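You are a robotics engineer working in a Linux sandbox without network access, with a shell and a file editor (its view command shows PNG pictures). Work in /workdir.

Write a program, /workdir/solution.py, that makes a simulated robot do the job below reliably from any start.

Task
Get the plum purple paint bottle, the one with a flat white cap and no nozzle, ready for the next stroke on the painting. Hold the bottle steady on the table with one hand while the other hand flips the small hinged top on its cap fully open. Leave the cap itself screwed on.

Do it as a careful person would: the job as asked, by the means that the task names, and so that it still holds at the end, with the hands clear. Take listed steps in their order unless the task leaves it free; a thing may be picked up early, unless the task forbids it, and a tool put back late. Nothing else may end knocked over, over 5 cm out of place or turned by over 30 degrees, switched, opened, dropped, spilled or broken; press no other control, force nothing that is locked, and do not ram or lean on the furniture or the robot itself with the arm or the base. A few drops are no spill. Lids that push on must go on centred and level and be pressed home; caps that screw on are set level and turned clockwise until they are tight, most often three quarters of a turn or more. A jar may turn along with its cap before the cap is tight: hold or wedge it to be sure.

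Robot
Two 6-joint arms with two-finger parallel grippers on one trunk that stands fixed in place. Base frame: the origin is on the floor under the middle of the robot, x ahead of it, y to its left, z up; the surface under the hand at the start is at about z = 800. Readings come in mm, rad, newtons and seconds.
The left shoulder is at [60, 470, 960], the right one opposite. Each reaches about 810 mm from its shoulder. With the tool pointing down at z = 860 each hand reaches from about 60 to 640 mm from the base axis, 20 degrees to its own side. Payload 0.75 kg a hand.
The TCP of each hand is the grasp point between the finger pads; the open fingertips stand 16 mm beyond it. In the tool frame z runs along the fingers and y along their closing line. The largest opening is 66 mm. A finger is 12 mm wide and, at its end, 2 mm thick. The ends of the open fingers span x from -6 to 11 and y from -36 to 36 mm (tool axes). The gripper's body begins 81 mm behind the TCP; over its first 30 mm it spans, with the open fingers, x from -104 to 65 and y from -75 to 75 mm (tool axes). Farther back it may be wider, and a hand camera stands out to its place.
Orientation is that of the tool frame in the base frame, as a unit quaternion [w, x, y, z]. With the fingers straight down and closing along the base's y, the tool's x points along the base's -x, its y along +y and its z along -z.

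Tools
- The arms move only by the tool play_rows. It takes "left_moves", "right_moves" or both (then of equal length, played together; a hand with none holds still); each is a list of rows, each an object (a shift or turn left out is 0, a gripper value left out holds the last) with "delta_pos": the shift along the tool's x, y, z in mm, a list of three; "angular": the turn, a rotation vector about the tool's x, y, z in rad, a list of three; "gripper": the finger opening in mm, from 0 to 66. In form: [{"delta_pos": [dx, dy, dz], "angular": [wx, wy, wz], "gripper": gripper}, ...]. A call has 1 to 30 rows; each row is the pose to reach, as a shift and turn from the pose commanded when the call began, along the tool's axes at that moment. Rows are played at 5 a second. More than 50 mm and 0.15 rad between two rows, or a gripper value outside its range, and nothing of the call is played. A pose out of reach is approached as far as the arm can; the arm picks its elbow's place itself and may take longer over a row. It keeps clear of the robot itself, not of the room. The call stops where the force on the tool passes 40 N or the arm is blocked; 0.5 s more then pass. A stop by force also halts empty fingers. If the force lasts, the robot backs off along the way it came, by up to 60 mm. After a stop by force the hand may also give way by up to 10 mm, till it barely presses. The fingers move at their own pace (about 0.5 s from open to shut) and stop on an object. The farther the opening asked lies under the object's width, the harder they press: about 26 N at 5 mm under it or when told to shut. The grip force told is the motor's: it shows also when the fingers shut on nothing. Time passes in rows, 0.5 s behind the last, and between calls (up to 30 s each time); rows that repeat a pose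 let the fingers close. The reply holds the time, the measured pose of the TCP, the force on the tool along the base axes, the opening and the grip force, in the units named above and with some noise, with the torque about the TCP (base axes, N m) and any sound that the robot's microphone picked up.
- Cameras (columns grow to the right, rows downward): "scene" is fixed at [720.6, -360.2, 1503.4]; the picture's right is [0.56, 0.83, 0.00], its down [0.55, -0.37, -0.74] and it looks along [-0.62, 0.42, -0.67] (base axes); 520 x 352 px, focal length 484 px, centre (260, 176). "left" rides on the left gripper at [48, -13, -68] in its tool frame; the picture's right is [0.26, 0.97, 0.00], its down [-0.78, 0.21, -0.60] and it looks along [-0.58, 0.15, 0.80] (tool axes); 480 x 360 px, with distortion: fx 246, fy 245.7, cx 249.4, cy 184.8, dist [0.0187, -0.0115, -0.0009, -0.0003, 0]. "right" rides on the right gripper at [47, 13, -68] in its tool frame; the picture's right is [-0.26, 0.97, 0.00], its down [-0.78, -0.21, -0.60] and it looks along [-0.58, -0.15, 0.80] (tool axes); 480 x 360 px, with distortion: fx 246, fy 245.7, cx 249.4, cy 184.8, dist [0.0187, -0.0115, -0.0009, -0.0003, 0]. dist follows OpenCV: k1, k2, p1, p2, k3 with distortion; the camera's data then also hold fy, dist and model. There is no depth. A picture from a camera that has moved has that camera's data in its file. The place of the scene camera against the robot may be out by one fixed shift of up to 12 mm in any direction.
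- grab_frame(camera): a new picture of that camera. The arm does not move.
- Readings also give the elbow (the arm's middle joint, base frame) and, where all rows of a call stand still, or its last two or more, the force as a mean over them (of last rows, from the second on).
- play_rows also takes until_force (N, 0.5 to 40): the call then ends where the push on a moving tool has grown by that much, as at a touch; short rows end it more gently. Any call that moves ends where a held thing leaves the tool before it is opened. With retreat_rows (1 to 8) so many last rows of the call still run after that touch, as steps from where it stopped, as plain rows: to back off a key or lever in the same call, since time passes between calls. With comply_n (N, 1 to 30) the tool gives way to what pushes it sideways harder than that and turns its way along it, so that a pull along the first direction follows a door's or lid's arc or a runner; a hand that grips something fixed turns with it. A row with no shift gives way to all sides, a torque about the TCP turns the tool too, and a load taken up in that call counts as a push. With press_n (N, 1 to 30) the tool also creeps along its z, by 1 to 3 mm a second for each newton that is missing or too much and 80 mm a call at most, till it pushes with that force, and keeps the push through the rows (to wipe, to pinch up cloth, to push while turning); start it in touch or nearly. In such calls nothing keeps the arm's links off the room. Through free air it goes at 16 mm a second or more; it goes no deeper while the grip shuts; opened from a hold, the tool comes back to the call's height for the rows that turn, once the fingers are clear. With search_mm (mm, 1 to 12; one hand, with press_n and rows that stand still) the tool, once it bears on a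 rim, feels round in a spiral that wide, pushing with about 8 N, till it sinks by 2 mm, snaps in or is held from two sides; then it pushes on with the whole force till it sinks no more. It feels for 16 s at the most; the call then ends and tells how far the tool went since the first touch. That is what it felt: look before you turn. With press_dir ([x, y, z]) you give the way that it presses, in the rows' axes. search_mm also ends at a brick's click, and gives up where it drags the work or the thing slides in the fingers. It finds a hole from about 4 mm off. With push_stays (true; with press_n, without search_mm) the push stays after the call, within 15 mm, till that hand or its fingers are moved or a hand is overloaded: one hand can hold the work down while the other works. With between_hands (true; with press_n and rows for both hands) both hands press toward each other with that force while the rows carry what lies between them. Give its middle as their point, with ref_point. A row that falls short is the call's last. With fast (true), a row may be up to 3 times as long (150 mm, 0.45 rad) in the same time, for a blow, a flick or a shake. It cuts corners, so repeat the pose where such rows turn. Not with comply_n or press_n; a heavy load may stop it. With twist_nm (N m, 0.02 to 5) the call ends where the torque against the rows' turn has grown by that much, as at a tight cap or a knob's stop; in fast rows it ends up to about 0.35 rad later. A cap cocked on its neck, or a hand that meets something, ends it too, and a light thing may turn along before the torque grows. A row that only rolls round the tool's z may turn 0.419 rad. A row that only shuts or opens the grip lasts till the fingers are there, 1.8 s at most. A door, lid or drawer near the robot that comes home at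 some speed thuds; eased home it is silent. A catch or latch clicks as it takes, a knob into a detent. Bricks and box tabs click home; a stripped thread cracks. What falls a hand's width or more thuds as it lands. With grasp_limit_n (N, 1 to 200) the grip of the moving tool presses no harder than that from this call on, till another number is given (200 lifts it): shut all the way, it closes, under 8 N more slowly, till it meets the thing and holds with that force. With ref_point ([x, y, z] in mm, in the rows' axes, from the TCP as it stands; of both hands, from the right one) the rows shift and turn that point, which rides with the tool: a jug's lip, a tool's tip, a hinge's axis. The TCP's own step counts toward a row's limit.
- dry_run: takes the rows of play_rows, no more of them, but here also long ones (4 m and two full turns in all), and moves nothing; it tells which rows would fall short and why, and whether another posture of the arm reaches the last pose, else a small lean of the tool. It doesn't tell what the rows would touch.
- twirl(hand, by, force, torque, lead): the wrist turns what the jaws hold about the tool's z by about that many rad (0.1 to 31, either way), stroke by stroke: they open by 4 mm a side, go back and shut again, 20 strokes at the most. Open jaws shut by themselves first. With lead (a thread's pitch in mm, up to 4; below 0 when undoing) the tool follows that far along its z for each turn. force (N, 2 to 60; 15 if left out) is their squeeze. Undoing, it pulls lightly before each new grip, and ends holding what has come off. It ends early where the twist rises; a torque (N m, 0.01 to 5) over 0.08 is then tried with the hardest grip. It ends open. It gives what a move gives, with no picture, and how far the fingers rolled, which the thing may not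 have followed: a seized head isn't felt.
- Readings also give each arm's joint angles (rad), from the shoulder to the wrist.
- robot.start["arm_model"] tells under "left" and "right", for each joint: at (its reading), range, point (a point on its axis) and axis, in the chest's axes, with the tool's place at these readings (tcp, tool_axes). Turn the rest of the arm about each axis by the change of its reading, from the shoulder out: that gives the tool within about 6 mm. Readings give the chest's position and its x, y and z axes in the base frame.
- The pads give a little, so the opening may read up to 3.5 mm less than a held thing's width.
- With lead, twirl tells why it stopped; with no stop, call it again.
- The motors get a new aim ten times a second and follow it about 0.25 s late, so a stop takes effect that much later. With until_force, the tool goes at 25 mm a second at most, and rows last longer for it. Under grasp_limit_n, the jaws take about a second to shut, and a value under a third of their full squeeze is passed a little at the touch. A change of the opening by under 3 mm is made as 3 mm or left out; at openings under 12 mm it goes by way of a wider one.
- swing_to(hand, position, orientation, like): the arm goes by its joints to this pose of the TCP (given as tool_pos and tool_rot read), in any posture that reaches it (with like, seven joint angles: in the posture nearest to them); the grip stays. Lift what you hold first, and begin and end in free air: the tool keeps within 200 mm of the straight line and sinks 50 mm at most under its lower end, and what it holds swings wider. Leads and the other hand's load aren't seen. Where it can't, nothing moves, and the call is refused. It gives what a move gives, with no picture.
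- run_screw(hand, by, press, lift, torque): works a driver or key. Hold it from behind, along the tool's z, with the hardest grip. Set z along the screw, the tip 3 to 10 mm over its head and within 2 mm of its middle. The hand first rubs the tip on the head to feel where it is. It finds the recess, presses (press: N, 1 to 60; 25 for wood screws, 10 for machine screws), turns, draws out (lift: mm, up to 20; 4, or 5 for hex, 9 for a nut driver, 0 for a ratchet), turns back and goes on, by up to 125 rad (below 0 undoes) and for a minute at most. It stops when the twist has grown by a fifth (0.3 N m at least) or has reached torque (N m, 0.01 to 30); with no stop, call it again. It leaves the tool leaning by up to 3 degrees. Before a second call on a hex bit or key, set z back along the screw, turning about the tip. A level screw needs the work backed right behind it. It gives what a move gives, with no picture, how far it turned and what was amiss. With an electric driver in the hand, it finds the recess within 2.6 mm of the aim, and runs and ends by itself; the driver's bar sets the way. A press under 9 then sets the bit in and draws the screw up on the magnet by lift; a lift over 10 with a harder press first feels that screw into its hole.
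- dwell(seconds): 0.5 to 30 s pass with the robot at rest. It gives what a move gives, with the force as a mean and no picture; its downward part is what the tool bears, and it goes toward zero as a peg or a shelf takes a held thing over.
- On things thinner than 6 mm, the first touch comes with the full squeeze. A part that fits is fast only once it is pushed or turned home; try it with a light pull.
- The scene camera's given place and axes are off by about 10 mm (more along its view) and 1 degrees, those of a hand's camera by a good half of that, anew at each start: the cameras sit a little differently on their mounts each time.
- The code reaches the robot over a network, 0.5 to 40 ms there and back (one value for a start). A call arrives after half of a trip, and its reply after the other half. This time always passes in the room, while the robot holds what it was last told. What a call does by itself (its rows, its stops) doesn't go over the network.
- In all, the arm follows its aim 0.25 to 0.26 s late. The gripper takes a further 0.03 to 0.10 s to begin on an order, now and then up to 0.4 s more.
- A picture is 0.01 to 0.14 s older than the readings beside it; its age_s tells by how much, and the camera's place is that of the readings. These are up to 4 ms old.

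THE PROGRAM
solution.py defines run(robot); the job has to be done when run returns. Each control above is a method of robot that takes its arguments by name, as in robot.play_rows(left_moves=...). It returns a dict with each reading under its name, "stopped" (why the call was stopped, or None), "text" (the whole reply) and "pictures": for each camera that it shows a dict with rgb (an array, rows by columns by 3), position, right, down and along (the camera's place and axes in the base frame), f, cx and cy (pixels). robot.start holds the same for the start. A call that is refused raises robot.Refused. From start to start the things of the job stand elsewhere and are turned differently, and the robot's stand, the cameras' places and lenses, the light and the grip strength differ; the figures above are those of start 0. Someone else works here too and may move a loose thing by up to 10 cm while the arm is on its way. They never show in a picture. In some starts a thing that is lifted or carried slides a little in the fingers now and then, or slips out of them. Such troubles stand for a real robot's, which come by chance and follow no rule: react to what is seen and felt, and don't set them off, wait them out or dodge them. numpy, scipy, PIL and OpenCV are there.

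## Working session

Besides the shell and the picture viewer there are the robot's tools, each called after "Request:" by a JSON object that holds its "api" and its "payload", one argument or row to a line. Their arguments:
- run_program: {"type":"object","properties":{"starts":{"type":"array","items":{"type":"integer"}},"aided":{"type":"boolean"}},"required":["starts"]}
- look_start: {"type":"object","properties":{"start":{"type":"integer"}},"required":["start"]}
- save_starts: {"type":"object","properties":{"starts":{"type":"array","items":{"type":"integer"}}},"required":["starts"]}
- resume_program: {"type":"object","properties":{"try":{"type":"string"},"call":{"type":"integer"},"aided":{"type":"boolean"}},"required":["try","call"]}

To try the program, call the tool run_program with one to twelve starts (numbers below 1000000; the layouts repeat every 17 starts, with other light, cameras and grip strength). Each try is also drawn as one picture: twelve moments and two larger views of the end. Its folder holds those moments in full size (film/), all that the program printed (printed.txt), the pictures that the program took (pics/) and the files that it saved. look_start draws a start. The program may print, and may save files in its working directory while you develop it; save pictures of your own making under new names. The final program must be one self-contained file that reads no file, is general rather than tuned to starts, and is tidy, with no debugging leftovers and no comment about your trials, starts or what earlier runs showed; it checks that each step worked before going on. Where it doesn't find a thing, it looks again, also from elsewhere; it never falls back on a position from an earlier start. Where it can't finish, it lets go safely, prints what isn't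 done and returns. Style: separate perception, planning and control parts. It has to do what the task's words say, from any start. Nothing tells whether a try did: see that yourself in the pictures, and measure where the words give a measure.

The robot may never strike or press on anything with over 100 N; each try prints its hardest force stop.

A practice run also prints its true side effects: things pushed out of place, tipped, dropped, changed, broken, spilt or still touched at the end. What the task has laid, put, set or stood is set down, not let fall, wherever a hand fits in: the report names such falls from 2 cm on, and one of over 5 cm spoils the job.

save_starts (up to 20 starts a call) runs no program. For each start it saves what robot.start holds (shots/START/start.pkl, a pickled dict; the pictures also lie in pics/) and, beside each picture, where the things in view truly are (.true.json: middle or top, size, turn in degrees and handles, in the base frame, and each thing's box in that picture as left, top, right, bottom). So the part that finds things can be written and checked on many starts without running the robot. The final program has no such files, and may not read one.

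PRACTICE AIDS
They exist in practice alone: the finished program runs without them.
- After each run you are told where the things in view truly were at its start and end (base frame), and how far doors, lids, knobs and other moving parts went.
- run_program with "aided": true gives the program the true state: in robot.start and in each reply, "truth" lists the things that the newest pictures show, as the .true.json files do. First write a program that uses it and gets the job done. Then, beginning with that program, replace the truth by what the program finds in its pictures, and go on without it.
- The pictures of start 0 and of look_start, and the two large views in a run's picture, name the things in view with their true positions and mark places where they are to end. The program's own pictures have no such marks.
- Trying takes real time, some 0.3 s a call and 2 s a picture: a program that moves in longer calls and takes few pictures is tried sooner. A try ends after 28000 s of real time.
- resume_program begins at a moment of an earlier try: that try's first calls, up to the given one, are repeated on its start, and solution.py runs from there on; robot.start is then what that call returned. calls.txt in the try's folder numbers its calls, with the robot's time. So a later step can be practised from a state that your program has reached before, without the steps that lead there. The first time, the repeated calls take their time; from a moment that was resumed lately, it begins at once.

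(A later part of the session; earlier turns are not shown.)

```bash
cd /workdir && sed -n 1,420p solution.py
```

```text
"""Hold the plum paint bottle with one hand and flip its hinged top open with the other.

Units are mm, N and rad, except headings, pitches, rolls and lid angles, which are in degrees.
"""
from collections import namedtuple
from contextlib import suppress
from itertools import product

import cv2
import numpy as np
from scipy.ndimage import gaussian_filter, map_coordinates
from scipy.optimize import least_squares
from scipy.spatial.transform import Rotation

HANDS = ("left", "right")
UP = np.array([0.0, 0.0, 1.0])
TABLE_Z = 800.0
WORK_MIDDLE = np.array([450.0, 0.0, TABLE_Z])
OPEN_GAP = 66.0
ATTEMPTS = 4


class Setback(Exception):
    """A step has not worked out."""


# ======================================================================================
# Geometry
# ======================================================================================

def unit(v):
    v = np.asarray(v, float)
    return v / np.linalg.norm(v, axis=-1, keepdims=True)


def wrap(degrees):
    return (degrees + 180.0) % 360.0 - 180.0


def level_dir(heading):
    a = np.radians(heading)
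    return np.stack([np.cos(a), np.sin(a), np.zeros_like(a)], axis=-1)


def heading_of(v):
    return float(np.degrees(np.arctan2(v[1], v[0])))


def turn(rotvec):
    return cv2.Rodrigues(np.asarray(rotvec, float))[0]


def rotvec_of(matrix):
    return Rotation.from_matrix(matrix).as_rotvec()


def matrix_of(quaternion):
    return Rotation.from_quat(np.roll(quaternion, -1)).as_matrix()


def quaternion_of(matrix):
    return np.roll(Rotation.from_matrix(matrix).as_quat(), 1).tolist()


def tool_axes(heading, pitch, roll):
    """Fingers along heading, pitch below level; at roll 0 the hand's camera is underneath."""
    ahead, p = level_dir(heading), np.radians(pitch)
    z = ahead * np.cos(p) - UP * np.sin(p)
    x = -ahead * np.sin(p) - UP * np.cos(p)
    return np.column_stack([x, np.cross(z, x), z]) @ turn([0.0, 0.0, np.radians(roll)])


class Kinematics:
    """One arm: waist, shoulder, (unused), elbow and a spherical wrist."""

    def __init__(self, model, chest_position, chest_axes):
        chest = np.array(chest_axes, float)
        self.limits = np.array(model["range"], float)
        self.points = chest_position + np.array(model["point"]) @ chest
        self.axes = np.array(model["axis"]) @ chest
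        self.axes /= np.maximum(np.linalg.norm(self.axes, axis=1, keepdims=True), 1e-9)
        self.tcp = chest_position + np.array(model["tcp"]) @ chest
        self.tool = Rotation.from_matrix((np.array(model["tool_axes"]) @ chest).T).as_matrix()
        self.tcp, self.tool, self.points, self.axes = self.chain(-np.array(model["at"]))
        self.shoulder = self.points[1]

    def chain(self, q):
        """TCP, tool axes, joint points and joint axes at the joint angles q."""
        rot, shift, points, axes = np.eye(3), np.zeros(3), [], []
        for point, axis, angle in zip(self.points, self.axes, q):
            points.append(rot @ point + shift)
            axes.append(rot @ axis)
            rot = rot @ turn(axis * angle)
            shift = points[-1] - rot @ point
        return rot @ self.tcp + shift, rot @ self.tool, np.array(points), np.array(axes)

    def forward(self, q):
        return self.chain(q)[:2]

    def jacobian(self, q):
        """Shift of the TCP (mm) per radian of each joint, 3 x 7."""
        tcp, _, points, axes = self.chain(q)
        return np.cross(axes, tcp - points).T

    def solutions(self, position, axes, margin=0.0):
        """Joint angles for a pose that keep the margin (rad) from every joint's end."""
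        upper, fore = self.points[3] - self.shoulder, self.points[5] - self.points[3]
        wrist = position + axes @ self.tool.T @ (self.points[5] - self.tcp) - self.shoulder
        a, b, d = np.linalg.norm(upper), np.linalg.norm(fore), np.linalg.norm(wrist)
        if d >= a + b:
            return []
        slope = np.arctan2(np.hypot(wrist[0], wrist[1]), wrist[2])
        waist = np.arctan2(wrist[1], wrist[0]) * self.axes[0, 2]
        shoulder = slope - np.arccos((a * a + d * d - b * b) / (2 * a * d)) - np.arctan2(upper[0], upper[2])
        elbow = (slope + np.arccos((b * b + d * d - a * a) / (2 * b * d))
                 - np.arctan2(fore[0], fore[2]) - shoulder)
        arm = turn(self.axes[0] * waist) @ turn(self.axes[1] * (shoulder + elbow))
        basis = np.column_stack([np.cross(self.axes[5], self.axes[4]), self.axes[5], self.axes[4]])
        m = basis.T @ arm.T @ axes @ self.tool.T @ basis
        found = []
        for s in (1.0, -1.0):
            q = np.array([waist, shoulder, 0.0, elbow, np.arctan2(s * m[1, 2], s * m[0, 2]),
                          s * np.arctan2(np.hypot(m[0, 2], m[1, 2]), m[2, 2]),
                          np.arctan2(s * m[2, 1], -s * m[2, 0])])
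            room = np.minimum(q - self.limits[:, 0], self.limits[:, 1] - q)
            if np.delete(room, 2).min() >= margin:
                found.append(q)
        return found

    def inverse(self, position, axes, near):
        """The joint angles for a pose that lie next to `near`, or the nearest reachable ones."""
        q = np.array(near, float)
        for _ in range(60):
            tcp, tool, points, joint_axes = self.chain(q)
            error = np.r_[position - tcp, 200.0 * rotvec_of(axes @ tool.T)]
            if np.linalg.norm(error) < 0.02:
                break
            jac = np.vstack([np.cross(joint_axes, tcp - points).T, 200.0 * joint_axes.T])
            step = jac.T @ np.linalg.solve(jac @ jac.T + 100.0 * np.eye(6), error)
            q = np.clip(q + step * min(1.0, 0.3 / np.abs(step).max()), *self.limits.T)
        return q


# ======================================================================================
# Perception
# ======================================================================================

# The bottle's parts as (radius, height), with the height counted from the top of the shut lid.
BOTTLE_HEIGHT = 170.0
BODY = np.array([(25.5, -170.0), (27.3, -168.8), (28.0, -166.5), (28.0, -43.0), (27.6, -38.4), (26.5, -34.4),
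                 (24.8, -30.9), (22.6, -27.8), (20.0, -25.3), (17.3, -23.5), (14.8, -22.4)])
CAP = np.array([(15.15, -21.0), (15.55, -20.6), (15.55, -7.3), (15.15, -6.9)])
LID = np.array([(15.55, -6.0), (15.55, -2.2), (14.9, -0.67), (13.35, 0.0)])
# The thumb tab as a box (middle, half sizes) and the hinge, with x pointing out along the tab.
TAB = np.array([(16.5, 0.0, -1.6), (1.8, 6.05, 0.75)])
HINGE = np.array([-15.3, 0.0, -6.0])
BODY_PART, CAP_PART, LID_PART, TAB_PART = range(4)
# Lid angles: still as good as shut, room for a finger under it, where lifting the tab leaves it, at its stop.
LID_SHUT, LID_AJAR, LID_LIFTED, LID_OPEN = 15.0, 32.0, 50.0, 130.0

# Where each hand's camera nominally sits in its tool frame: place, then rows right, down, along.
MOUNTS = {"left": (np.array([47.5, -12.65, -68.0]),
                   np.array([[0.256, 0.967, 0.0], [-0.776, 0.2055, -0.597], [-0.577, 0.153, 0.8025]])),
          "right": (np.array([47.5, 12.65, -68.0]),
                    np.array([[-0.256, 0.967, 0.0], [-0.776, -0.2055, -0.597], [-0.577, -0.153, 0.8025]]))}


class Camera:
    """A lens at a place; the rows of `axes` are the picture's right, down and viewing direction."""

    def __init__(self, picture, position, axes):
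        self.picture, self.position, self.axes = picture, position, axes
        self.focal = np.array([picture["f"], picture.get("fy", picture["f"])])
        self.centre = np.array([picture["cx"], picture["cy"]])
        self.size = np.array(picture["rgb"].shape[1::-1])
        self.dist = picture.get("dist", np.zeros(5))

    def project(self, points):
        local = (points - self.position) @ self.axes.T
        depth = np.maximum(local[..., 2], 5.0)
        x, y = np.clip(local[..., 0] / depth, -1.8, 1.8), np.clip(local[..., 1] / depth, -1.8, 1.8)
        k1, k2, p1, p2, k3 = self.dist
        r2 = x * x + y * y
        gain = 1 + r2 * (k1 + r2 * (k2 + r2 * k3))
        return np.stack([x * gain + 2 * p1 * x * y + p2 * (r2 + 2 * x * x),
                         y * gain + p1 * (r2 + 2 * y * y) + 2 * p2 * x * y], axis=-1) * self.focal + self.centre

    def ray(self, pixel):
        return unit(np.r_[(np.asarray(pixel) - self.centre) / self.focal, 1.0] @ self.axes)

    def shows(self, pixels, border=3):
        return np.all((pixels > border) & (pixels < self.size - 1 - border), axis=-1)


def given_camera(picture):
    axes = np.array([picture["right"], picture["down"], picture["along"]])
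    return Camera(picture, np.array(picture["position"], float), Rotation.from_matrix(axes).as_matrix())


def sample(image, pixels):
    return map_coordinates(image, [pixels[..., 1], pixels[..., 0]], order=1, mode="nearest")


def outward_normals(camera, points, outward):
    """Pixels of outline points, and the outline's normals in the picture."""
    pixels = camera.project(points)
    along = camera.project(points + 0.2 * np.cross(outward, unit(points - camera.position))) - pixels
    normals = np.c_[along[:, 1], -along[:, 0]] / np.maximum(np.linalg.norm(along, axis=1), 1e-9)[:, None]
    flip = np.sum((camera.project(points + 0.2 * outward) - pixels) * normals, axis=1) < 0
    return pixels, np.where(flip[:, None], -normals, normals)


def strongest_edges(strength, pixels, normals, reach):
    """Along each normal, the pixel where strength(inner, outer) peaks, and that peak."""
    offsets = np.arange(-reach - 0.5, reach + 0.75, 0.5)
    line = pixels[:, None] + normals[:, None] * offsets[None, :, None]
    values = strength(line - 1.25 * normals[:, None], line + 1.25 * normals[:, None])
    k = (values * (1 - 0.4 * (offsets / reach) ** 2))[:, 1:-1].argmax(axis=1) + 1
    rows = np.arange(len(pixels))
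    a, b, c = values[rows, k - 1], values[rows, k], values[rows, k + 1]
    fraction = np.clip(0.5 * (a - c) / np.minimum(a - 2 * b + c, -1e-6), -1, 1)
    return pixels + normals * (offsets[k] + 0.5 * fraction)[:, None], b


# ---- the hand's camera, measured against the fingers ---------------------------------

def finger_outline(gap):
    """Points on the fingers' edges that a hand's camera sees against the room, with their outward ways."""
    points, outward = [], []
    for side in (-1.0, 1.0):
        near, far = np.array([6.5, side * gap / 2, 16.0]), np.array([-3.1, side * gap / 2, 16.0])
        inner, outer = np.array([-0.352, side * 0.094, -1.0]), np.array([0.206, side * 0.421, -1.0])
        back = near + [0.0, side * 2.35, 0.0]
        edges = [(near + 0.2 * (far - near), near + 0.8 * (far - near), 10, (0.0, -side, 1.0)),
                 (far + 2 * inner, far + 45 * inner, 20, (-1.0, -side, 0.0)),
                 (back + 2 * outer, back + 30 * outer, 20, (1.0, side, 1.0))]
        for first, last, count, way in edges:
            points += list(np.linspace(first, last, count))
            across = np.cross(np.cross(last - first, way), last - first)
            outward += [(unit(last - first), unit(across))] * count
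    return np.array(points), np.array(outward)


class HandEye:
    """The true place of a hand's camera on its gripper; `share` of the fingers' outline bears it out."""

    SPREAD = np.array([5.0, 5.0, 5.0, 0.006, 0.006, 0.006])

    def __init__(self, hand):
        self.place, axes = MOUNTS[hand]
        self.axes = Rotation.from_matrix(axes).as_matrix()
        self.error, self.share = np.zeros(6), 0.0

    def on_tool(self, picture, error=None):
        error = self.error if error is None else error
        return Camera(picture, self.place + error[:3], self.axes @ turn(error[3:]).T)

    def tool_pose(self, picture):
        given = given_camera(picture)
        axes = given.axes.T @ self.axes
        return given.position - axes @ self.place, axes

    def in_base(self, picture):
        position, axes = self.tool_pose(picture)
        camera = self.on_tool(picture)
        return Camera(picture, position + axes @ camera.position, camera.axes @ axes.T)

    def outline(self, picture, gap, error=None):
        camera = self.on_tool(picture, error)
        points, ways = finger_outline(gap)
        pixels = camera.project(points)
        along = unit(camera.project(points + 0.2 * ways[:, 0]) - pixels)
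        normals = np.c_[along[:, 1], -along[:, 0]]
        middles = camera.project(np.sign(points) * [0.0, gap / 2, 0.0] + [2.0, 0.0, 0.0])
        return points, pixels, normals * np.sign(np.sum((pixels - middles) * normals, axis=1))[:, None]

    def calibrate(self, picture, gap):
        """Fit the camera's place to the fingers' outline, and keep the fit if it is the best so far."""
        light = gaussian_filter(np.sqrt(picture["rgb"].mean(axis=2) + 4.0), 0.8)

        def rise(inner, outer):
            return sample(light, outer) - sample(light, inner)

        def merit(error):
            _, pixels, normals = self.outline(picture, gap, error)
            return np.clip(rise(pixels - 4 * normals, pixels + 4 * normals), -2.0, 2.5).mean()

        across, along = np.arange(-16.0, 16.1, 2.0), np.arange(-20.0, 20.1, 4.0)
        shifts = np.array(list(product(across, across, along))) @ self.axes
        error = max(np.c_[shifts, np.zeros_like(shifts)], key=merit)
        for reach in (8, 4, 2):
            points, pixels, normals = self.outline(picture, gap, error)
            targets, peaks = strongest_edges(rise, pixels, normals, reach)
            good = (peaks > 0.8) & self.on_tool(picture).shows(pixels)

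            def misfit(e):
                off = np.sum((self.on_tool(picture, e).project(points) - targets) * normals, axis=1)[good]
                return np.r_[off / (0.2 * reach), e / self.SPREAD]

            error = least_squares(misfit, error, loss="cauchy", x_scale=self.SPREAD).x
        share = np.sum(np.abs(misfit(error)[:good.sum()]) < 2.0) / len(good)
        if share > max(self.share, 0.55):
            self.error, self.share = error, share

    def finger_mask(self, picture, gap):
        """The pixels that the hand's own fingers cover."""
        camera, mask = self.on_tool(picture), np.zeros(picture["rgb"].shape[:2], np.uint8)
        edges = ((6.5, 0.33, 0.0, 0.094), (-3.1, -0.352, 0.0, 0.094), (6.5, 0.206, 2.35, 0.421))
        for side in (-1.0, 1.0):
            corners = [(x + slope * back, side * (gap / 2 + y + flare * back), 16.0 - back)
                       for back in (0, 20, 40, 52) for x, slope, y, flare in edges]
            cv2.fillConvexPoly(mask, cv2.convexHull(camera.project(np.array(corners)).round().astype(np.int32)), 1)
        return cv2.dilate(mask, np.ones((7, 7), np.uint8))


# ---- the bottle ----------------------------------------------------------------------

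class View:
    """A picture made ready for finding the bottle in it."""

    def __init__(self, camera, hidden=None):
        self.camera = camera
        rgb = camera.picture["rgb"].astype(np.float32)
        self.hidden = np.zeros(rgb.shape[:2], np.uint8) if hidden is None else hidden
        red, green, blue = self.colour = np.sqrt(gaussian_filter(rgb, (0.7, 0.7, 0)) + 6.0).transpose(2, 0, 1)
        logs = 2 * np.log(self.colour)
        self.tint = gaussian_filter(0.5 * (logs[0] + logs[2]) - logs[1], 0.6)
        self.light = (red + green + blue) / 3
        self.white = 1.6 * self.colour.min(axis=0) - 0.6 * self.colour.max(axis=0)

    def shows(self, pixels):
        index = np.clip(pixels.round().astype(int), 0, self.camera.size - 1)
        return self.camera.shows(pixels) & (self.hidden[index[..., 1], index[..., 0]] == 0)

    def body_edge(self, inner, outer):
        """How much a step looks like the rim of the plum-tinted body."""
        tint = sample(self.tint, inner) - sample(self.tint, outer)
        light = sample(self.light, outer) - sample(self.light, inner)
        return 6.0 * tint + 0.5 * np.maximum(light, 0.0)

    def cap_edge(self, inner, outer, shaded=0.3):
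        """How much a step looks like the rim of a white part, which may lie in the shade."""
        white = sample(self.white, inner) - sample(self.white, outer)
        return 0.6 * np.maximum(white, -shaded * white)

    def edge_rating(self, parts, lid_raised):
        """A function that rates steps (inner, outer) across the outline points of these parts."""
        def strength(inner, outer):
            values = np.empty(inner.shape[:-1])
            body, lid = parts == BODY_PART, parts >= LID_PART
            values[body] = self.body_edge(inner[body], outer[body])
            values[~body] = self.cap_edge(inner[~body], outer[~body])
            if lid_raised:
                values[lid] = self.cap_edge(inner[lid], outer[lid], 1.0)
            return values
        return strength


def lathe_outline(profile, eye, around, along):
    """Outline of a convex solid of revolution about z as seen from `eye`: points and outward ways."""
    distance, facing = np.hypot(eye[0], eye[1]), np.arctan2(eye[1], eye[0])
    closed = np.vstack([[0.0, profile[0, 1]], profile, [0.0, profile[-1, 1]]])
    steps = np.diff(closed, axis=0)
    ways = unit(np.c_[steps[:, 1], -steps[:, 0]])
    angles = np.arange(around) * 2 * np.pi / around
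    flat_eye = np.c_[distance * np.cos(angles), np.full(around, eye[2])]
    seen = np.einsum("apk,pk->ap", flat_eye[:, None] - closed[None, :-1], ways) > 0
    a, p = np.nonzero(seen[:, 1:] != seen[:, :-1])
    sight = unit(flat_eye[a] - profile[p])
    normal = np.c_[sight[:, 1], -sight[:, 0]]
    normal *= np.sign(np.sum(normal * (ways[p] + ways[p + 1]), axis=1))[:, None]
    rows = [np.c_[angles[a], profile[p], normal]]
    for start, step, way in zip(profile[:-1], steps[1:-1], ways[1:-1]):
        count = int(round(np.linalg.norm(step) / along))
        for r, z in start + step * ((np.arange(count) + 0.5) / max(count, 1))[:, None]:
            cosine = (r - way[1] * (eye[2] - z) / way[0]) / max(distance, 1e-6)
            if abs(cosine) < 1:
                rows.append([[s * np.arccos(cosine), r, z, *way] for s in (-1, 1)])
    angle, r, z, nr, nz = np.vstack(rows).T
    c, s = np.cos(angle + facing), np.sin(angle + facing)
    return np.c_[r * c, r * s, z], np.c_[nr * c, nr * s, nz]


def box_outline(box, eye):
    """Outline of a box (middle, half sizes) as seen from `eye`: points and outward ways."""
    (middle, half), points, ways = box, [], []
    for run, a, b in product(range(3), (-1, 1), (-1, 1)):
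        edge, first, second = np.roll(np.eye(3), -run, axis=0) * [[1], [a], [b]]
        corner = middle + (first + second) * half
        if ((eye - corner) @ first) * ((eye - corner) @ second) < 0:
            way = unit(np.cross(edge, eye - corner))
            offsets = np.arange(0.7 - half[run], half[run] - 0.5, 1.2)
            points += [corner + edge * offset for offset in offsets]
            ways += [way * np.sign(way @ (first + second))] * len(offsets)
    return np.reshape(points, (-1, 3)), np.reshape(ways, (-1, 3))


def inside_part(part, points, grow):
    if part == TAB_PART:
        return np.all(np.abs(points - TAB[0]) < TAB[1] + max(grow, 0.0), axis=-1)
    profile = (BODY, CAP, LID)[part]
    radius = np.interp(points[..., 2], profile[:, 1], profile[:, 0], left=-9.0, right=-9.0)
    return np.hypot(points[..., 0], points[..., 1]) < radius + grow


class Bottle:
    """The middle of the shut lid's top, the bottle's axis, the tab's heading (if known) and the lid's angle."""

    def __init__(self, top, axis=UP, tab=None, lid=0.0):
        self.top, self.axis, self.tab, self.lid = np.array(top, float), unit(axis), tab, lid
        across = unit(np.cross(self.axis, level_dir(tab or 0.0)))
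        self.frame = np.array([np.cross(across, self.axis), across, self.axis])
        self.lid_frame = turn([0.0, np.radians(lid), 0.0]) @ self.frame
        self.lid_origin = self.top + HINGE @ (self.frame - self.lid_frame)
        self.body_share = self.cap_share = self.lid_share = self.merit = 0.0

    def at(self, height):
        """The point of the axis at a height over the bottle's foot."""
        return self.top + self.axis * (height - BOTTLE_HEIGHT)
```

```bash
cd /workdir && sed -n 420,860p solution.py
```

```text
    def but(self, **changes):
        return Bottle(**{"top": self.top, "axis": self.axis, "tab": self.tab, "lid": self.lid, **changes})

    def moved(self, change):
        """Shifted, leaned (rad) and, as far as `change` goes on, turned and opened (degrees)."""
        turned, opened = np.r_[change[5:], 0.0, 0.0][:2]
        return Bottle(self.top + change[:3], turn([change[3], change[4], 0.0]) @ self.axis,
                      None if self.tab is None else self.tab + turned, self.lid + opened)

    def directions(self, vectors, parts):
        return np.where((parts >= LID_PART)[:, None], vectors @ self.lid_frame, vectors @ self.frame)

    def place(self, points, parts):
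        """Points of these parts in the base frame."""
        return self.directions(points, parts) + np.where((parts >= LID_PART)[:, None], self.lid_origin, self.top)

    def local(self, points, part):
        if part >= LID_PART:
            return (points - self.lid_origin) @ self.lid_frame.T
        return (points - self.top) @ self.frame.T

    def outline(self, camera):
        """Points that stand out against their background, their outward ways, and the part of each."""
        eye, lid_eye = self.local(camera.position, CAP_PART), self.local(camera.position, LID_PART)
        pieces = [lathe_outline(BODY, eye, 48, 3.5), lathe_outline(CAP, eye, 56, 1.7),
                  lathe_outline(LID, lid_eye, 56, 1.7)]
        if self.tab is not None:
            pieces.append(box_outline(TAB, lid_eye))
        points, ways = (np.vstack(column) for column in zip(*pieces))
        parts = np.concatenate([np.full(len(piece[0]), part) for part, piece in enumerate(pieces)])
        spots, steps = self.place(points, parts), np.arange(-60.0, 120.0, 1.5)
        sights = spots[:, None] + unit(camera.position - spots)[:, None] * steps[:, None]
        clear = (parts != BODY_PART) | (np.hypot(points[:, 0], points[:, 1]) > CAP[:, 0].max())
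        for part in range(len(pieces)):
            grow = np.where(parts == BODY_PART, 0.5, -0.25)[:, None] if part in (CAP_PART, LID_PART) else 0.5
            crossed = inside_part(part, self.local(sights, part), grow)
            clear &= (parts == part) | ~crossed[:, steps > 0 if part == BODY_PART else slice(None)].any(axis=1)
        return points[clear], ways[clear], parts[clear]

    def outline_in(self, camera, outline):
        """Pixels and normals of an outline."""
        points, ways, parts = outline
        return outward_normals(camera, self.place(points, parts), self.directions(ways, parts))


def bottle_guesses(view, guess, spread, count=4):
    """Slide the expected outline over the picture at several distances; the best few poses."""
    camera, found = view.camera, []
    anchor = guess.at(BOTTLE_HEIGHT - 20.0)
    distance = np.linalg.norm(anchor - camera.position)
    reach = int(min(90.0, spread * camera.focal[0] / distance))
    steps = np.arange(-reach, reach + 1, 2.5)
    shifts = np.stack(np.meshgrid(steps, steps), axis=-1).reshape(-1, 2)
    for depth in np.linspace(-1.0, 1.0, 5) * min(0.125, spread / distance):
        bottle = guess.but(top=guess.top + (anchor - camera.position) * depth)
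        points, _, parts = outline = [column[::2] for column in bottle.outline(camera)]
        pixels, normals = bottle.outline_in(camera, outline)
        spots = pixels[:, None] + shifts[None]
        step = 2.5 * normals[:, None]
        values = view.edge_rating(parts, guess.lid > 20.0)(spots - step, spots + step)
        values = np.where(view.shows(spots), np.clip(values, -0.3, 1.2), 0.25)
        weights = np.where(points[:, 2] > -70.0, 1.0, 0.4)
        merits = weights @ values / weights.sum()
        for _ in range(2):
            k = merits.argmax()
            centre = bottle.at(BOTTLE_HEIGHT - 20.0)
            pixel = camera.project(centre)
            shift = (camera.ray(pixel + shifts[k]) - camera.ray(pixel)) * np.linalg.norm(centre - camera.position)
            found.append((merits[k], bottle.but(top=bottle.top + shift)))
            merits = np.where(np.linalg.norm(shifts - shifts[k], axis=1) < 9, -9.0, merits)
    return [bottle for _, bottle in sorted(found, key=lambda pair: -pair[0])[:count]]


def refine_bottle(view, bottle, slack=15.0, with_lid=False, reaches=(9, 6, 4, 2.5, 1.5)):
    """Pull the outline onto the picture's edges and rate how well it lies on them."""
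    camera, first = view.camera, bottle
    scale = np.array([1.0, 1.0, 1.0, 0.01, 0.01, 2.0, 2.0])[:7 if with_lid else 5]
    for reach in reaches:
        points, _, parts = outline = bottle.outline(camera)
        pixels, normals = bottle.outline_in(camera, outline)
        targets, peaks = strongest_edges(view.edge_rating(parts, bottle.lid > 20.0), pixels, normals, reach)
        shown = view.shows(pixels)
        weights = np.clip(peaks - 0.15, 0.0, 0.7) / 0.7 * shown
        start = bottle

        def offsets(trial):
            return np.sum((camera.project(trial.place(points, parts)) - targets) * normals, axis=1)

        def misfit(change):
            trial = start.moved(change)
            off = offsets(trial) / (0.25 * reach)
            angles = [(trial.tab - first.tab) / 5.0, (trial.lid - first.lid) / 10.0] if with_lid else []
            return np.r_[np.sign(off) * np.sqrt(weights * np.log1p(off * off)), (trial.top - first.top) / slack,
                         trial.axis[:2] / 0.06, angles]

        bottle = start.moved(least_squares(misfit, np.zeros(len(scale)), x_scale=scale, max_nfev=12).x)
    agrees = weights * (np.abs(offsets(bottle)) < 1.0)
    bottle.body_share, bottle.cap_share, bottle.lid_share = (
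        agrees[chosen].sum() / max((shown & chosen).sum(), 25)
        for chosen in (parts == BODY_PART, parts != BODY_PART, parts >= LID_PART))
    bottle.merit = 0.5 * (bottle.cap_share + bottle.body_share)
    return bottle


def fit_bottle(view, guess, spread):
    """The bottle's pose in a view, looked for within `spread` of a guess."""
    starts = [guess] + bottle_guesses(view, guess, spread)
    return max((refine_bottle(view, start, spread) for start in starts), key=lambda bottle: bottle.merit)


def likely_spots(view, count=3):
    """Places within both arms' reach where something plum with a white top seems to stand."""
    x, y = np.meshgrid(np.arange(180.0, 700.0, 5.0), np.arange(-300.0, 301.0, 5.0), indexing="ij")
    feet = np.stack([x, y, np.full_like(x, TABLE_Z)], axis=-1)
    sideways = unit(np.cross(UP, view.camera.position - feet) + 1e-6)

    def mean(image, offsets, heights):
        pixels = view.camera.project(np.array([feet + sideways * s + UP * h for s in offsets for h in heights]))
        shown = view.shows(pixels)
        return (sample(image, pixels) * shown).sum(axis=0) / np.maximum(shown.sum(axis=0), 1), shown.mean(axis=0)

    tint, heights = np.clip(view.tint, 0.0, 0.6), (50.0, 70.0, 90.0, 110.0, 125.0)
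    body, body_shown = mean(tint, (-22.0, -12.0, 12.0, 22.0), heights)
    beside = np.maximum(mean(tint, (-37.0,), heights)[0], mean(tint, (37.0,), heights)[0])
    cap, cap_shown = mean(view.white, (-9.0, 0.0, 9.0), (160.0, 166.0))
    cap_tint = mean(tint, (-9.0, 0.0, 9.0), (160.0, 166.0))[0]
    whiter = np.clip((cap - mean(view.white, (-20.0, 20.0), heights)[0]) / 3.0, 0.0, 1.0)
    rating = np.minimum(body - beside, body - cap_tint) * whiter * np.minimum(1.0, 3.0 * body_shown) * (cap_shown > 0.3)
    spots = []
    while len(spots) < count and rating.max() > 0.02:
        spots.append(feet.reshape(-1, 3)[rating.argmax()] + UP * BOTTLE_HEIGHT)
        rating[np.linalg.norm(feet[..., :2] - spots[-1][:2], axis=-1) < 45.0] = 0.0
    return spots


def find_bottle(view):
    """The best fitting bottle anywhere in a view, or None."""
    fits = [fit_bottle(view, Bottle(spot), 15.0) for spot in likely_spots(view)]
    return max(fits, key=lambda bottle: bottle.merit, default=None)


def find_tab(view, bottle):
    """From above: the heading at which a white tab juts over the plum shoulder, and how clearly it does."""
    headings = np.arange(0.0, 360.0, 2.0)
    frames = np.array([bottle.but(tab=heading).frame for heading in headings])

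    def patch(radii, angles):
        points = np.array([r * level_dir(float(a)) + UP * TAB[0, 2] for r in radii for a in angles])
        spots = bottle.top + points @ frames
        behind = spots + 18.0 * unit(spots - view.camera.position)
        pixels = view.camera.project(spots)
        before_cap = inside_part(CAP_PART, bottle.local(behind, CAP_PART), 0.0).mean(axis=1)
        usable = view.shows(pixels).all(axis=1) & (before_cap < 0.6)
        return np.where(usable, sample(view.white, pixels).mean(axis=1), np.nan)

    halves = [patch((16.8, 17.6), side * np.array([7, 11, 15])) for side in (-1, 1)]
    around = [patch((17.2, 18.2), side * np.array([27, 32])) for side in (-1, 1)] + [patch((20.3, 21.0), (-12, 0, 12))]
    contrast = np.nan_to_num(np.min(halves, axis=0) - np.max(around, axis=0))
    lid_white = max(sample(view.white, view.camera.project(bottle.top[None]))[0], 1.0)
    rating = gaussian_filter(contrast, 1.0, mode="wrap") / lid_white
    best = headings[rating.argmax()]
    return wrap(best), rating.max() - max(rating[np.abs(wrap(headings - best)) > 30.0].max(), 0.0)


def fit_lid(view, bottle, slack):
    """From the side: the bottle with its lid at the angle that fits best; a lid seldom goes back."""
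    ranked, lowest = [], bottle.lid - 20.0
    for angle in np.arange(0.0, 141.0, 5.0):
        trial = bottle.but(lid=angle)
        _, _, parts = outline = trial.outline(view.camera)
        pixels, normals = trial.outline_in(view.camera, outline)
        peaks = strongest_edges(view.edge_rating(parts, angle > 20.0), pixels, normals, 4.0)[1]
        lid = (parts >= LID_PART) & view.shows(pixels)
        ranked.append((np.clip(peaks[lid], 0.0, 2.0).sum() / (lid.sum() + 10.0), angle))
    starts = []
    for _, angle in sorted(ranked, reverse=True):
        alike = [start for start in starts if (start < lowest) == (angle < lowest)]
        if len(alike) < (2 if angle < lowest else 4) and all(abs(angle - start) > 12.0 for start in alike):
            starts.append(angle)
    fits = [refine_bottle(view, bottle.but(lid=angle), slack, True) for angle in starts]
    return max(fits, key=lambda fit: (fit.lid > -8.0, fit.merit + fit.lid_share - 0.3 * (fit.lid < lowest)))


class Sight:
    """Takes pictures and tells what they show of the bottle; each answer is None where they don't."""

    def __init__(self, link):
        self.link, self.eyes = link, {hand: HandEye(hand) for hand in HANDS}

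    def view(self, camera):
        picture = self.link.picture(camera)
        if camera not in self.eyes:
            return View(given_camera(picture))
        eye, gap = self.eyes[camera], self.link.state[f"{camera}_finger_gap"]
        if eye.share < 0.8:
            eye.calibrate(picture, gap)
        return View(eye.in_base(picture), eye.finger_mask(picture, gap))

    def search(self):
        """The top of the bottle, where most cameras agree on it."""
        fits = [find_bottle(self.view(camera)) for camera in ("scene",) + HANDS]
        fits = [fit for fit in fits if fit and fit.merit > 0.45]
        groups = [[fit for fit in fits if np.linalg.norm(fit.top - seed.top) < 80.0] for seed in fits]
        if not groups:
            return None
        best = max(groups, key=lambda group: sum(fit.merit ** 2 for fit in group))
        return np.r_[np.median([fit.top[:2] for fit in best], axis=0), TABLE_Z + BOTTLE_HEIGHT]

    def track(self, hand, guess, spread):
        """The bottle near a guess, as a hand's camera sees it; close up, the body alone will do."""
        bottle = fit_bottle(self.view(hand), guess, spread)
        seen = bottle.merit > 0.38 or bottle.body_share > 0.55
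        return bottle if seen and np.linalg.norm(bottle.top - guess.top) < 1.5 * spread + 5.0 else None

    def from_above(self, hand, guess, spread):
        """The bottle, with the tab's heading only if that is plain to see, and a spot for a better look."""
        view = self.view(hand)
        bottle = fit_bottle(view, guess.but(tab=guess.tab if guess.lid > LID_SHUT else None), spread)
        if bottle.merit < 0.45:
            return None, None
        eye = bottle.local(view.camera.position, CAP_PART)
        spot = bottle.top + bottle.axis * eye[2]
        if bottle.tab is None and np.hypot(eye[0], eye[1]) < 0.15 * eye[2]:
            heading, clearness = find_tab(view, bottle)
            return bottle.but(tab=heading if clearness > 0.12 else None), spot + 8.0 * level_dir(heading)
        return bottle, spot

    def lid(self, hand, guess, slack=4.0):
        """The bottle with its lid's angle, as a hand's camera sees it from the side."""
        bottle = fit_lid(self.view(hand), guess, slack)
        return bottle if bottle.lid_share > 0.5 else None


# ======================================================================================
# Planning
# ======================================================================================

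# Balls (x, y, z, radius) that cover the open gripper, in the tool frame.
HAND_BALLS = np.array([
    [2, -35, 8, 8], [2, 35, 8, 8], [0, -41, -12, 13], [0, 41, -12, 13], [0, -47, -38, 21], [0, 47, -38, 21],
    [0, -48, -68, 26], [0, 48, -68, 26], [0, -48, -105, 38], [0, 48, -105, 38], [0, 0, -110, 40],
    [-74, 0, -100, 38], [42, 0, -90, 28], [0, 0, -155, 45], [0, 0, -200, 45]], float)
SIDE = {"left": 1.0, "right": -1.0}
HOLD_HEIGHT = 95.0
HOLD_PITCH = 15.0
FLIP_PITCH = 14.0

# The way of the holding hand, as (height over the table, distance back from the bottle's axis).
HOLD_READY = (220.0, 170.0)
HOLD_FAR = (HOLD_HEIGHT, 130.0)
HOLD_ON = (HOLD_HEIGHT, 0.0)

# The way of the flipping finger, as (distance from the bottle's axis towards the tab, height over the shut
# lid, distance back along the fingers).
FLIP_READY = (23.0, 45.0, 50.0)
FLIP_FAR = (23.0, 0.0, 50.0)
FLIP_NEAR = (23.0, -12.0, 14.0)
BELOW_TAB = (23.0, -12.0, 0.0)
BESIDE_CAP = (19.5, -11.0, 0.0)
AGAINST_CAP = (14.0, -11.0, 0.0)
PRY = [(14.0, 1.0, 0.0), (11.5, 6.0, 0.0), (9.5, 11.0, 0.0), (7.5, 17.0, 0.0), (6.0, 24.0, 0.0), (4.0, 32.0, 0.0)]
RAISE = [(3.0, 16.0, 0.0), (0.0, 20.0, 0.0)]
OFF_TAB = [(17.0, 17.0, 0.0), (19.0, 9.0, 0.0)]
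SWEEP = [(-17.0, 12.0, 0.0), (-24.0, 12.0, 0.0)]
TO_STOP = [(out, 12.0, 0.0) for out in np.arange(-27.0, -43.0, -3.0)]
BACK_OFF = [(-5.0, 18.0, 0.0), (10.0, 20.0, 25.0)]
FLIP_AWAY = (23.0, 10.0, 45.0)

Plan = namedtuple("Plan", "flipper flip_heading hold_heading")


def other(hand):
    return HANDS[1 - HANDS.index(hand)]


def arm_balls(kin, q):
    """Balls that cover the hand and the forearm, in the base frame."""
    tcp, axes, points, _ = kin.chain(q)
    hand = np.c_[tcp + HAND_BALLS[:, :3] @ axes.T, HAND_BALLS[:, 3]]
    return np.vstack([hand, np.c_[np.linspace(points[5], points[3], 7)[1:], np.full(6, 38.0)]])


def bottle_balls(spot, held):
    """Balls that cover the bottle with its lid and, while it is loose, the places round it."""
    balls = [[spot[0], spot[1], TABLE_Z + height, 35.0] for height in np.linspace(20.0, 165.0, 6)]
    if not held:
        ring = spot[:2] + 75.0 * level_dir(np.arange(0.0, 360.0, 45.0))[:, :2]
        balls += [[x, y, TABLE_Z + 125.0, 45.0] for x, y in ring]
    return np.array(balls)


def gap_between(a, b):
    return float((np.linalg.norm(a[:, None, :3] - b[None, :, :3], axis=2) - a[:, None, 3] - b[None, :, 3]).min())


def posture(kin, position, axes):
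    """The most relaxed joint angles for a pose and how awkward they are; None if out of reach."""
    best = None
    for q in kin.solutions(position, axes, margin=0.1):
        strain = (8.0 * max(0.0, 0.9 - q[3]) ** 2 + 12.0 * max(0.0, 0.45 - abs(q[5])) ** 2
                  + 0.5 * max(0.0, abs(q[4]) - 2.2) + 0.5 * max(0.0, abs(q[6]) - 2.6) + 0.02 * abs(q[4]))
        if q[3] > 0.4 and (best is None or strain < best[1]):
            best = q, strain
    return best


def plan_swings(kin, start, goal, obstacles):
    """Routes of postures, the best first: straight by the joints if that is clear, else over the top."""
    def raised(q, lift):
        return np.clip(q - lift * np.eye(7)[1], *kin.limits.T)

    def room(route):
        stops = np.vstack([np.linspace(a, b, 16)[1:] for a, b in zip([start] + route, route)])
        return min(gap_between(arm_balls(kin, q), obstacles) for q in stops)

    enough = min([45.0] + [gap_between(arm_balls(kin, q), obstacles) for q in (start, goal)]) - 3.0
    routes = [[goal]] + [[raised(start, lift), raised(goal, lift), goal] for lift in (0.15, 0.3, 0.45)]
    rated = sorted(((min(room(route), enough), route) for route in routes), key=lambda pair: -pair[0])
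    return [route for rating, route in rated if rating >= min(rated[0][0], 15.0)]


def lookout(kin, spot, reach=300.0):
    """A posture drawn back towards the shoulder, with the hand's camera facing a spot."""
    heading = heading_of(spot - kin.shoulder)
    position = np.r_[kin.shoulder[:2], TABLE_Z + 320.0] + reach * level_dir(heading)
    return posture(kin, position, tool_axes(heading, 75.0, 0.0))[0]


def plan_top_view(hand, kin, spot, obstacles):
    """Joint angles that put the hand's camera over a spot, as nearly as the arm can while well bent, or None."""
    radial, options = heading_of(spot - kin.shoulder), []
    for pitch, short, height in product((55, 47, 40, 33, 26, 20), (0, 8, 15, 30, 50, 80, 120), (150, 175, 200)):
        axes = tool_axes(radial, pitch, -165.0 * SIDE[hand])
        eye = np.r_[spot[:2], TABLE_Z + BOTTLE_HEIGHT + height] - level_dir(radial) * short
        found = posture(kin, eye - axes @ MOUNTS[hand][0], axes)
        if found and found[0][3] > 0.75 and gap_between(arm_balls(kin, found[0]), obstacles) > 28.0:
            cost = found[1] + (short / 12.0) ** 2 + ((pitch - 50.0) / 20.0) ** 2 + (height - 150.0) / 30.0
            options.append((cost, found[0]))
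    return min(options, key=lambda option: option[0])[1] if options else None


def hold_pose(heading, bottle, spot):
    """Fingers on either side of the bottle, square to its axis as it is seen, with the camera underneath."""
    along = tool_axes(heading, HOLD_PITCH, 0.0)[:, 2]
    across = unit(np.cross(bottle.axis, along))
    return bottle.at(spot[0]) - level_dir(heading) * spot[1], np.column_stack([np.cross(across, along), across, along])


def nail_point(hand, heading, tab):
    """The spot on the rim of the lower finger's face that leads towards the cap (tool frame)."""
    towards = tool_axes(heading, FLIP_PITCH, -90.0 * SIDE[hand]).T @ -level_dir(tab)
    skew = np.degrees(np.arctan2(towards[0], towards[2]))
    x = np.interp(skew, [-85, -65, -25, 0, 25, 65, 85], [-5.2, -3.4, -3.1, 1.7, 6.5, 6.8, 8.2])
    z = np.interp(abs(skew), [55, 65, 85], [16.0, 15.0, 10.0])
    return np.array([x, SIDE[hand] * OPEN_GAP / 2, z])


def flip_pose(hand, heading, bottle, spot):
    """Fingers one above the other, with the lower one's leading spot at a spot of its way."""
    axes = tool_axes(heading, FLIP_PITCH, -90.0 * SIDE[hand])
    nail = bottle.top + np.array([spot[0], 0.0, spot[1]]) @ bottle.frame - level_dir(heading) * spot[2]
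    return nail - axes @ nail_point(hand, heading, bottle.tab), axes


def way_under_lid(angle):
    """Into the gap between the cap and the raised lid, at half its height."""
    rim = HINGE[2] + (LID[0, 0] - HINGE[0]) * np.sin(np.radians(min(angle, 90.0)))
    height = float(np.clip(0.5 * rim + 1.5, 5.0, 12.0))
    return [(OFF_TAB[-1][0], height, 0.0), (-3.0, height, 0.0)]


def lid_angle_at(nail):
    """The angle of a lid that rests against the finger's leading spot (given in the cap's frame)."""
    out, _, height = nail - HINGE
    return np.degrees(np.arctan2(height - 2.3, out))


def way_to_stop(nail, angle):
    """From where the finger bears on a nearly open lid to a little beyond the lid's stop."""
    return [(nail[0] - 0.4 * (LID_OPEN + 10.0 - angle), *TO_STOP[0][1:])]


def plan_job(kins, bottle, settled=None):
    """Choose who flips and the headings from which the hands come; a `settled` plan keeps its hold."""
    bottle, options = Bottle(np.r_[bottle.top[:2], TABLE_Z + BOTTLE_HEIGHT], tab=bottle.tab), []
    for hand in [settled.flipper] if settled else HANDS:
        kin, mate = kins[hand], kins[other(hand)]
        holds, radial = [], heading_of(bottle.top - mate.shoulder)
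        for heading in [settled.hold_heading] if settled else radial + np.arange(-50, 51, 10.0):
            way = [HOLD_ON] + ([] if settled else [HOLD_FAR, HOLD_READY])
            found = [posture(mate, *hold_pose(heading, bottle, spot)) for spot in way]
            if all(found):
                cost = 0.5 * found[0][1] + (wrap(heading - radial) / 60.0) ** 2
                holds.append((heading, arm_balls(mate, found[0][0]), cost))
        for swerve in np.arange(-70, 71, 5.0):
            heading = heading_of(bottle.top - kin.shoulder) + swerve
            skew = abs(wrap(bottle.tab + 180.0 - heading))
            way = ((35.0, -12.0, 0.0), AGAINST_CAP, RAISE[0], TO_STOP[-2], FLIP_READY)
            found = [posture(kin, *flip_pose(hand, heading, bottle, spot)) for spot in way]
            if skew > 110.0 or not all(found):
                continue
            cost = (skew / 65.0) ** 4 + (skew / 90.0) ** 2 + (swerve / 60.0) ** 2 + max(f[1] for f in found[:-1])
            balls = np.vstack([arm_balls(kin, f[0]) for f in found])
            for held, held_balls, held_cost in holds:
                room = gap_between(balls, held_balls)
                if room > 8.0:
                    options.append((cost + held_cost + (max(0.0, 35.0 - room) / 20.0) ** 2, Plan(hand, heading, held)))
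    return min(options)[1] if options else None


# ======================================================================================
# Control
# ======================================================================================

class Link:
    """The robot and its latest readings."""

    def __init__(self, robot):
        self.robot = robot
        self.state = robot.start

    def call(self, name, **arguments):
        try:
            reply = getattr(self.robot, name)(**arguments)
        except self.robot.Refused as refusal:
            raise Setback(f"{name} was refused: {refusal}") from refusal
        if "left_tool_pos" in reply:
            self.state = reply
        return reply

    def picture(self, camera):
        return self.call("grab_frame", camera=camera)["pictures"][camera]


class Arm:
    """Moves one arm. Weight and friction leave each joint behind its aim, so each aim is led by that lag."""

    STILL = np.array([0.7, 0.7, 1.0, 0.9, 4.0, 2.0, 6.0]) / 1e3
    # The lag of a joint whose angle falls (first row) or rises, and its growth with the hand's reach.
    LAG = np.array([[-3.0, -4.5, 0.0, -7.7, -2.0, -5.0, -4.0], [3.0, 10.6, 0.0, 11.0, 5.0, 3.0, 3.5]]) / 1e3
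```

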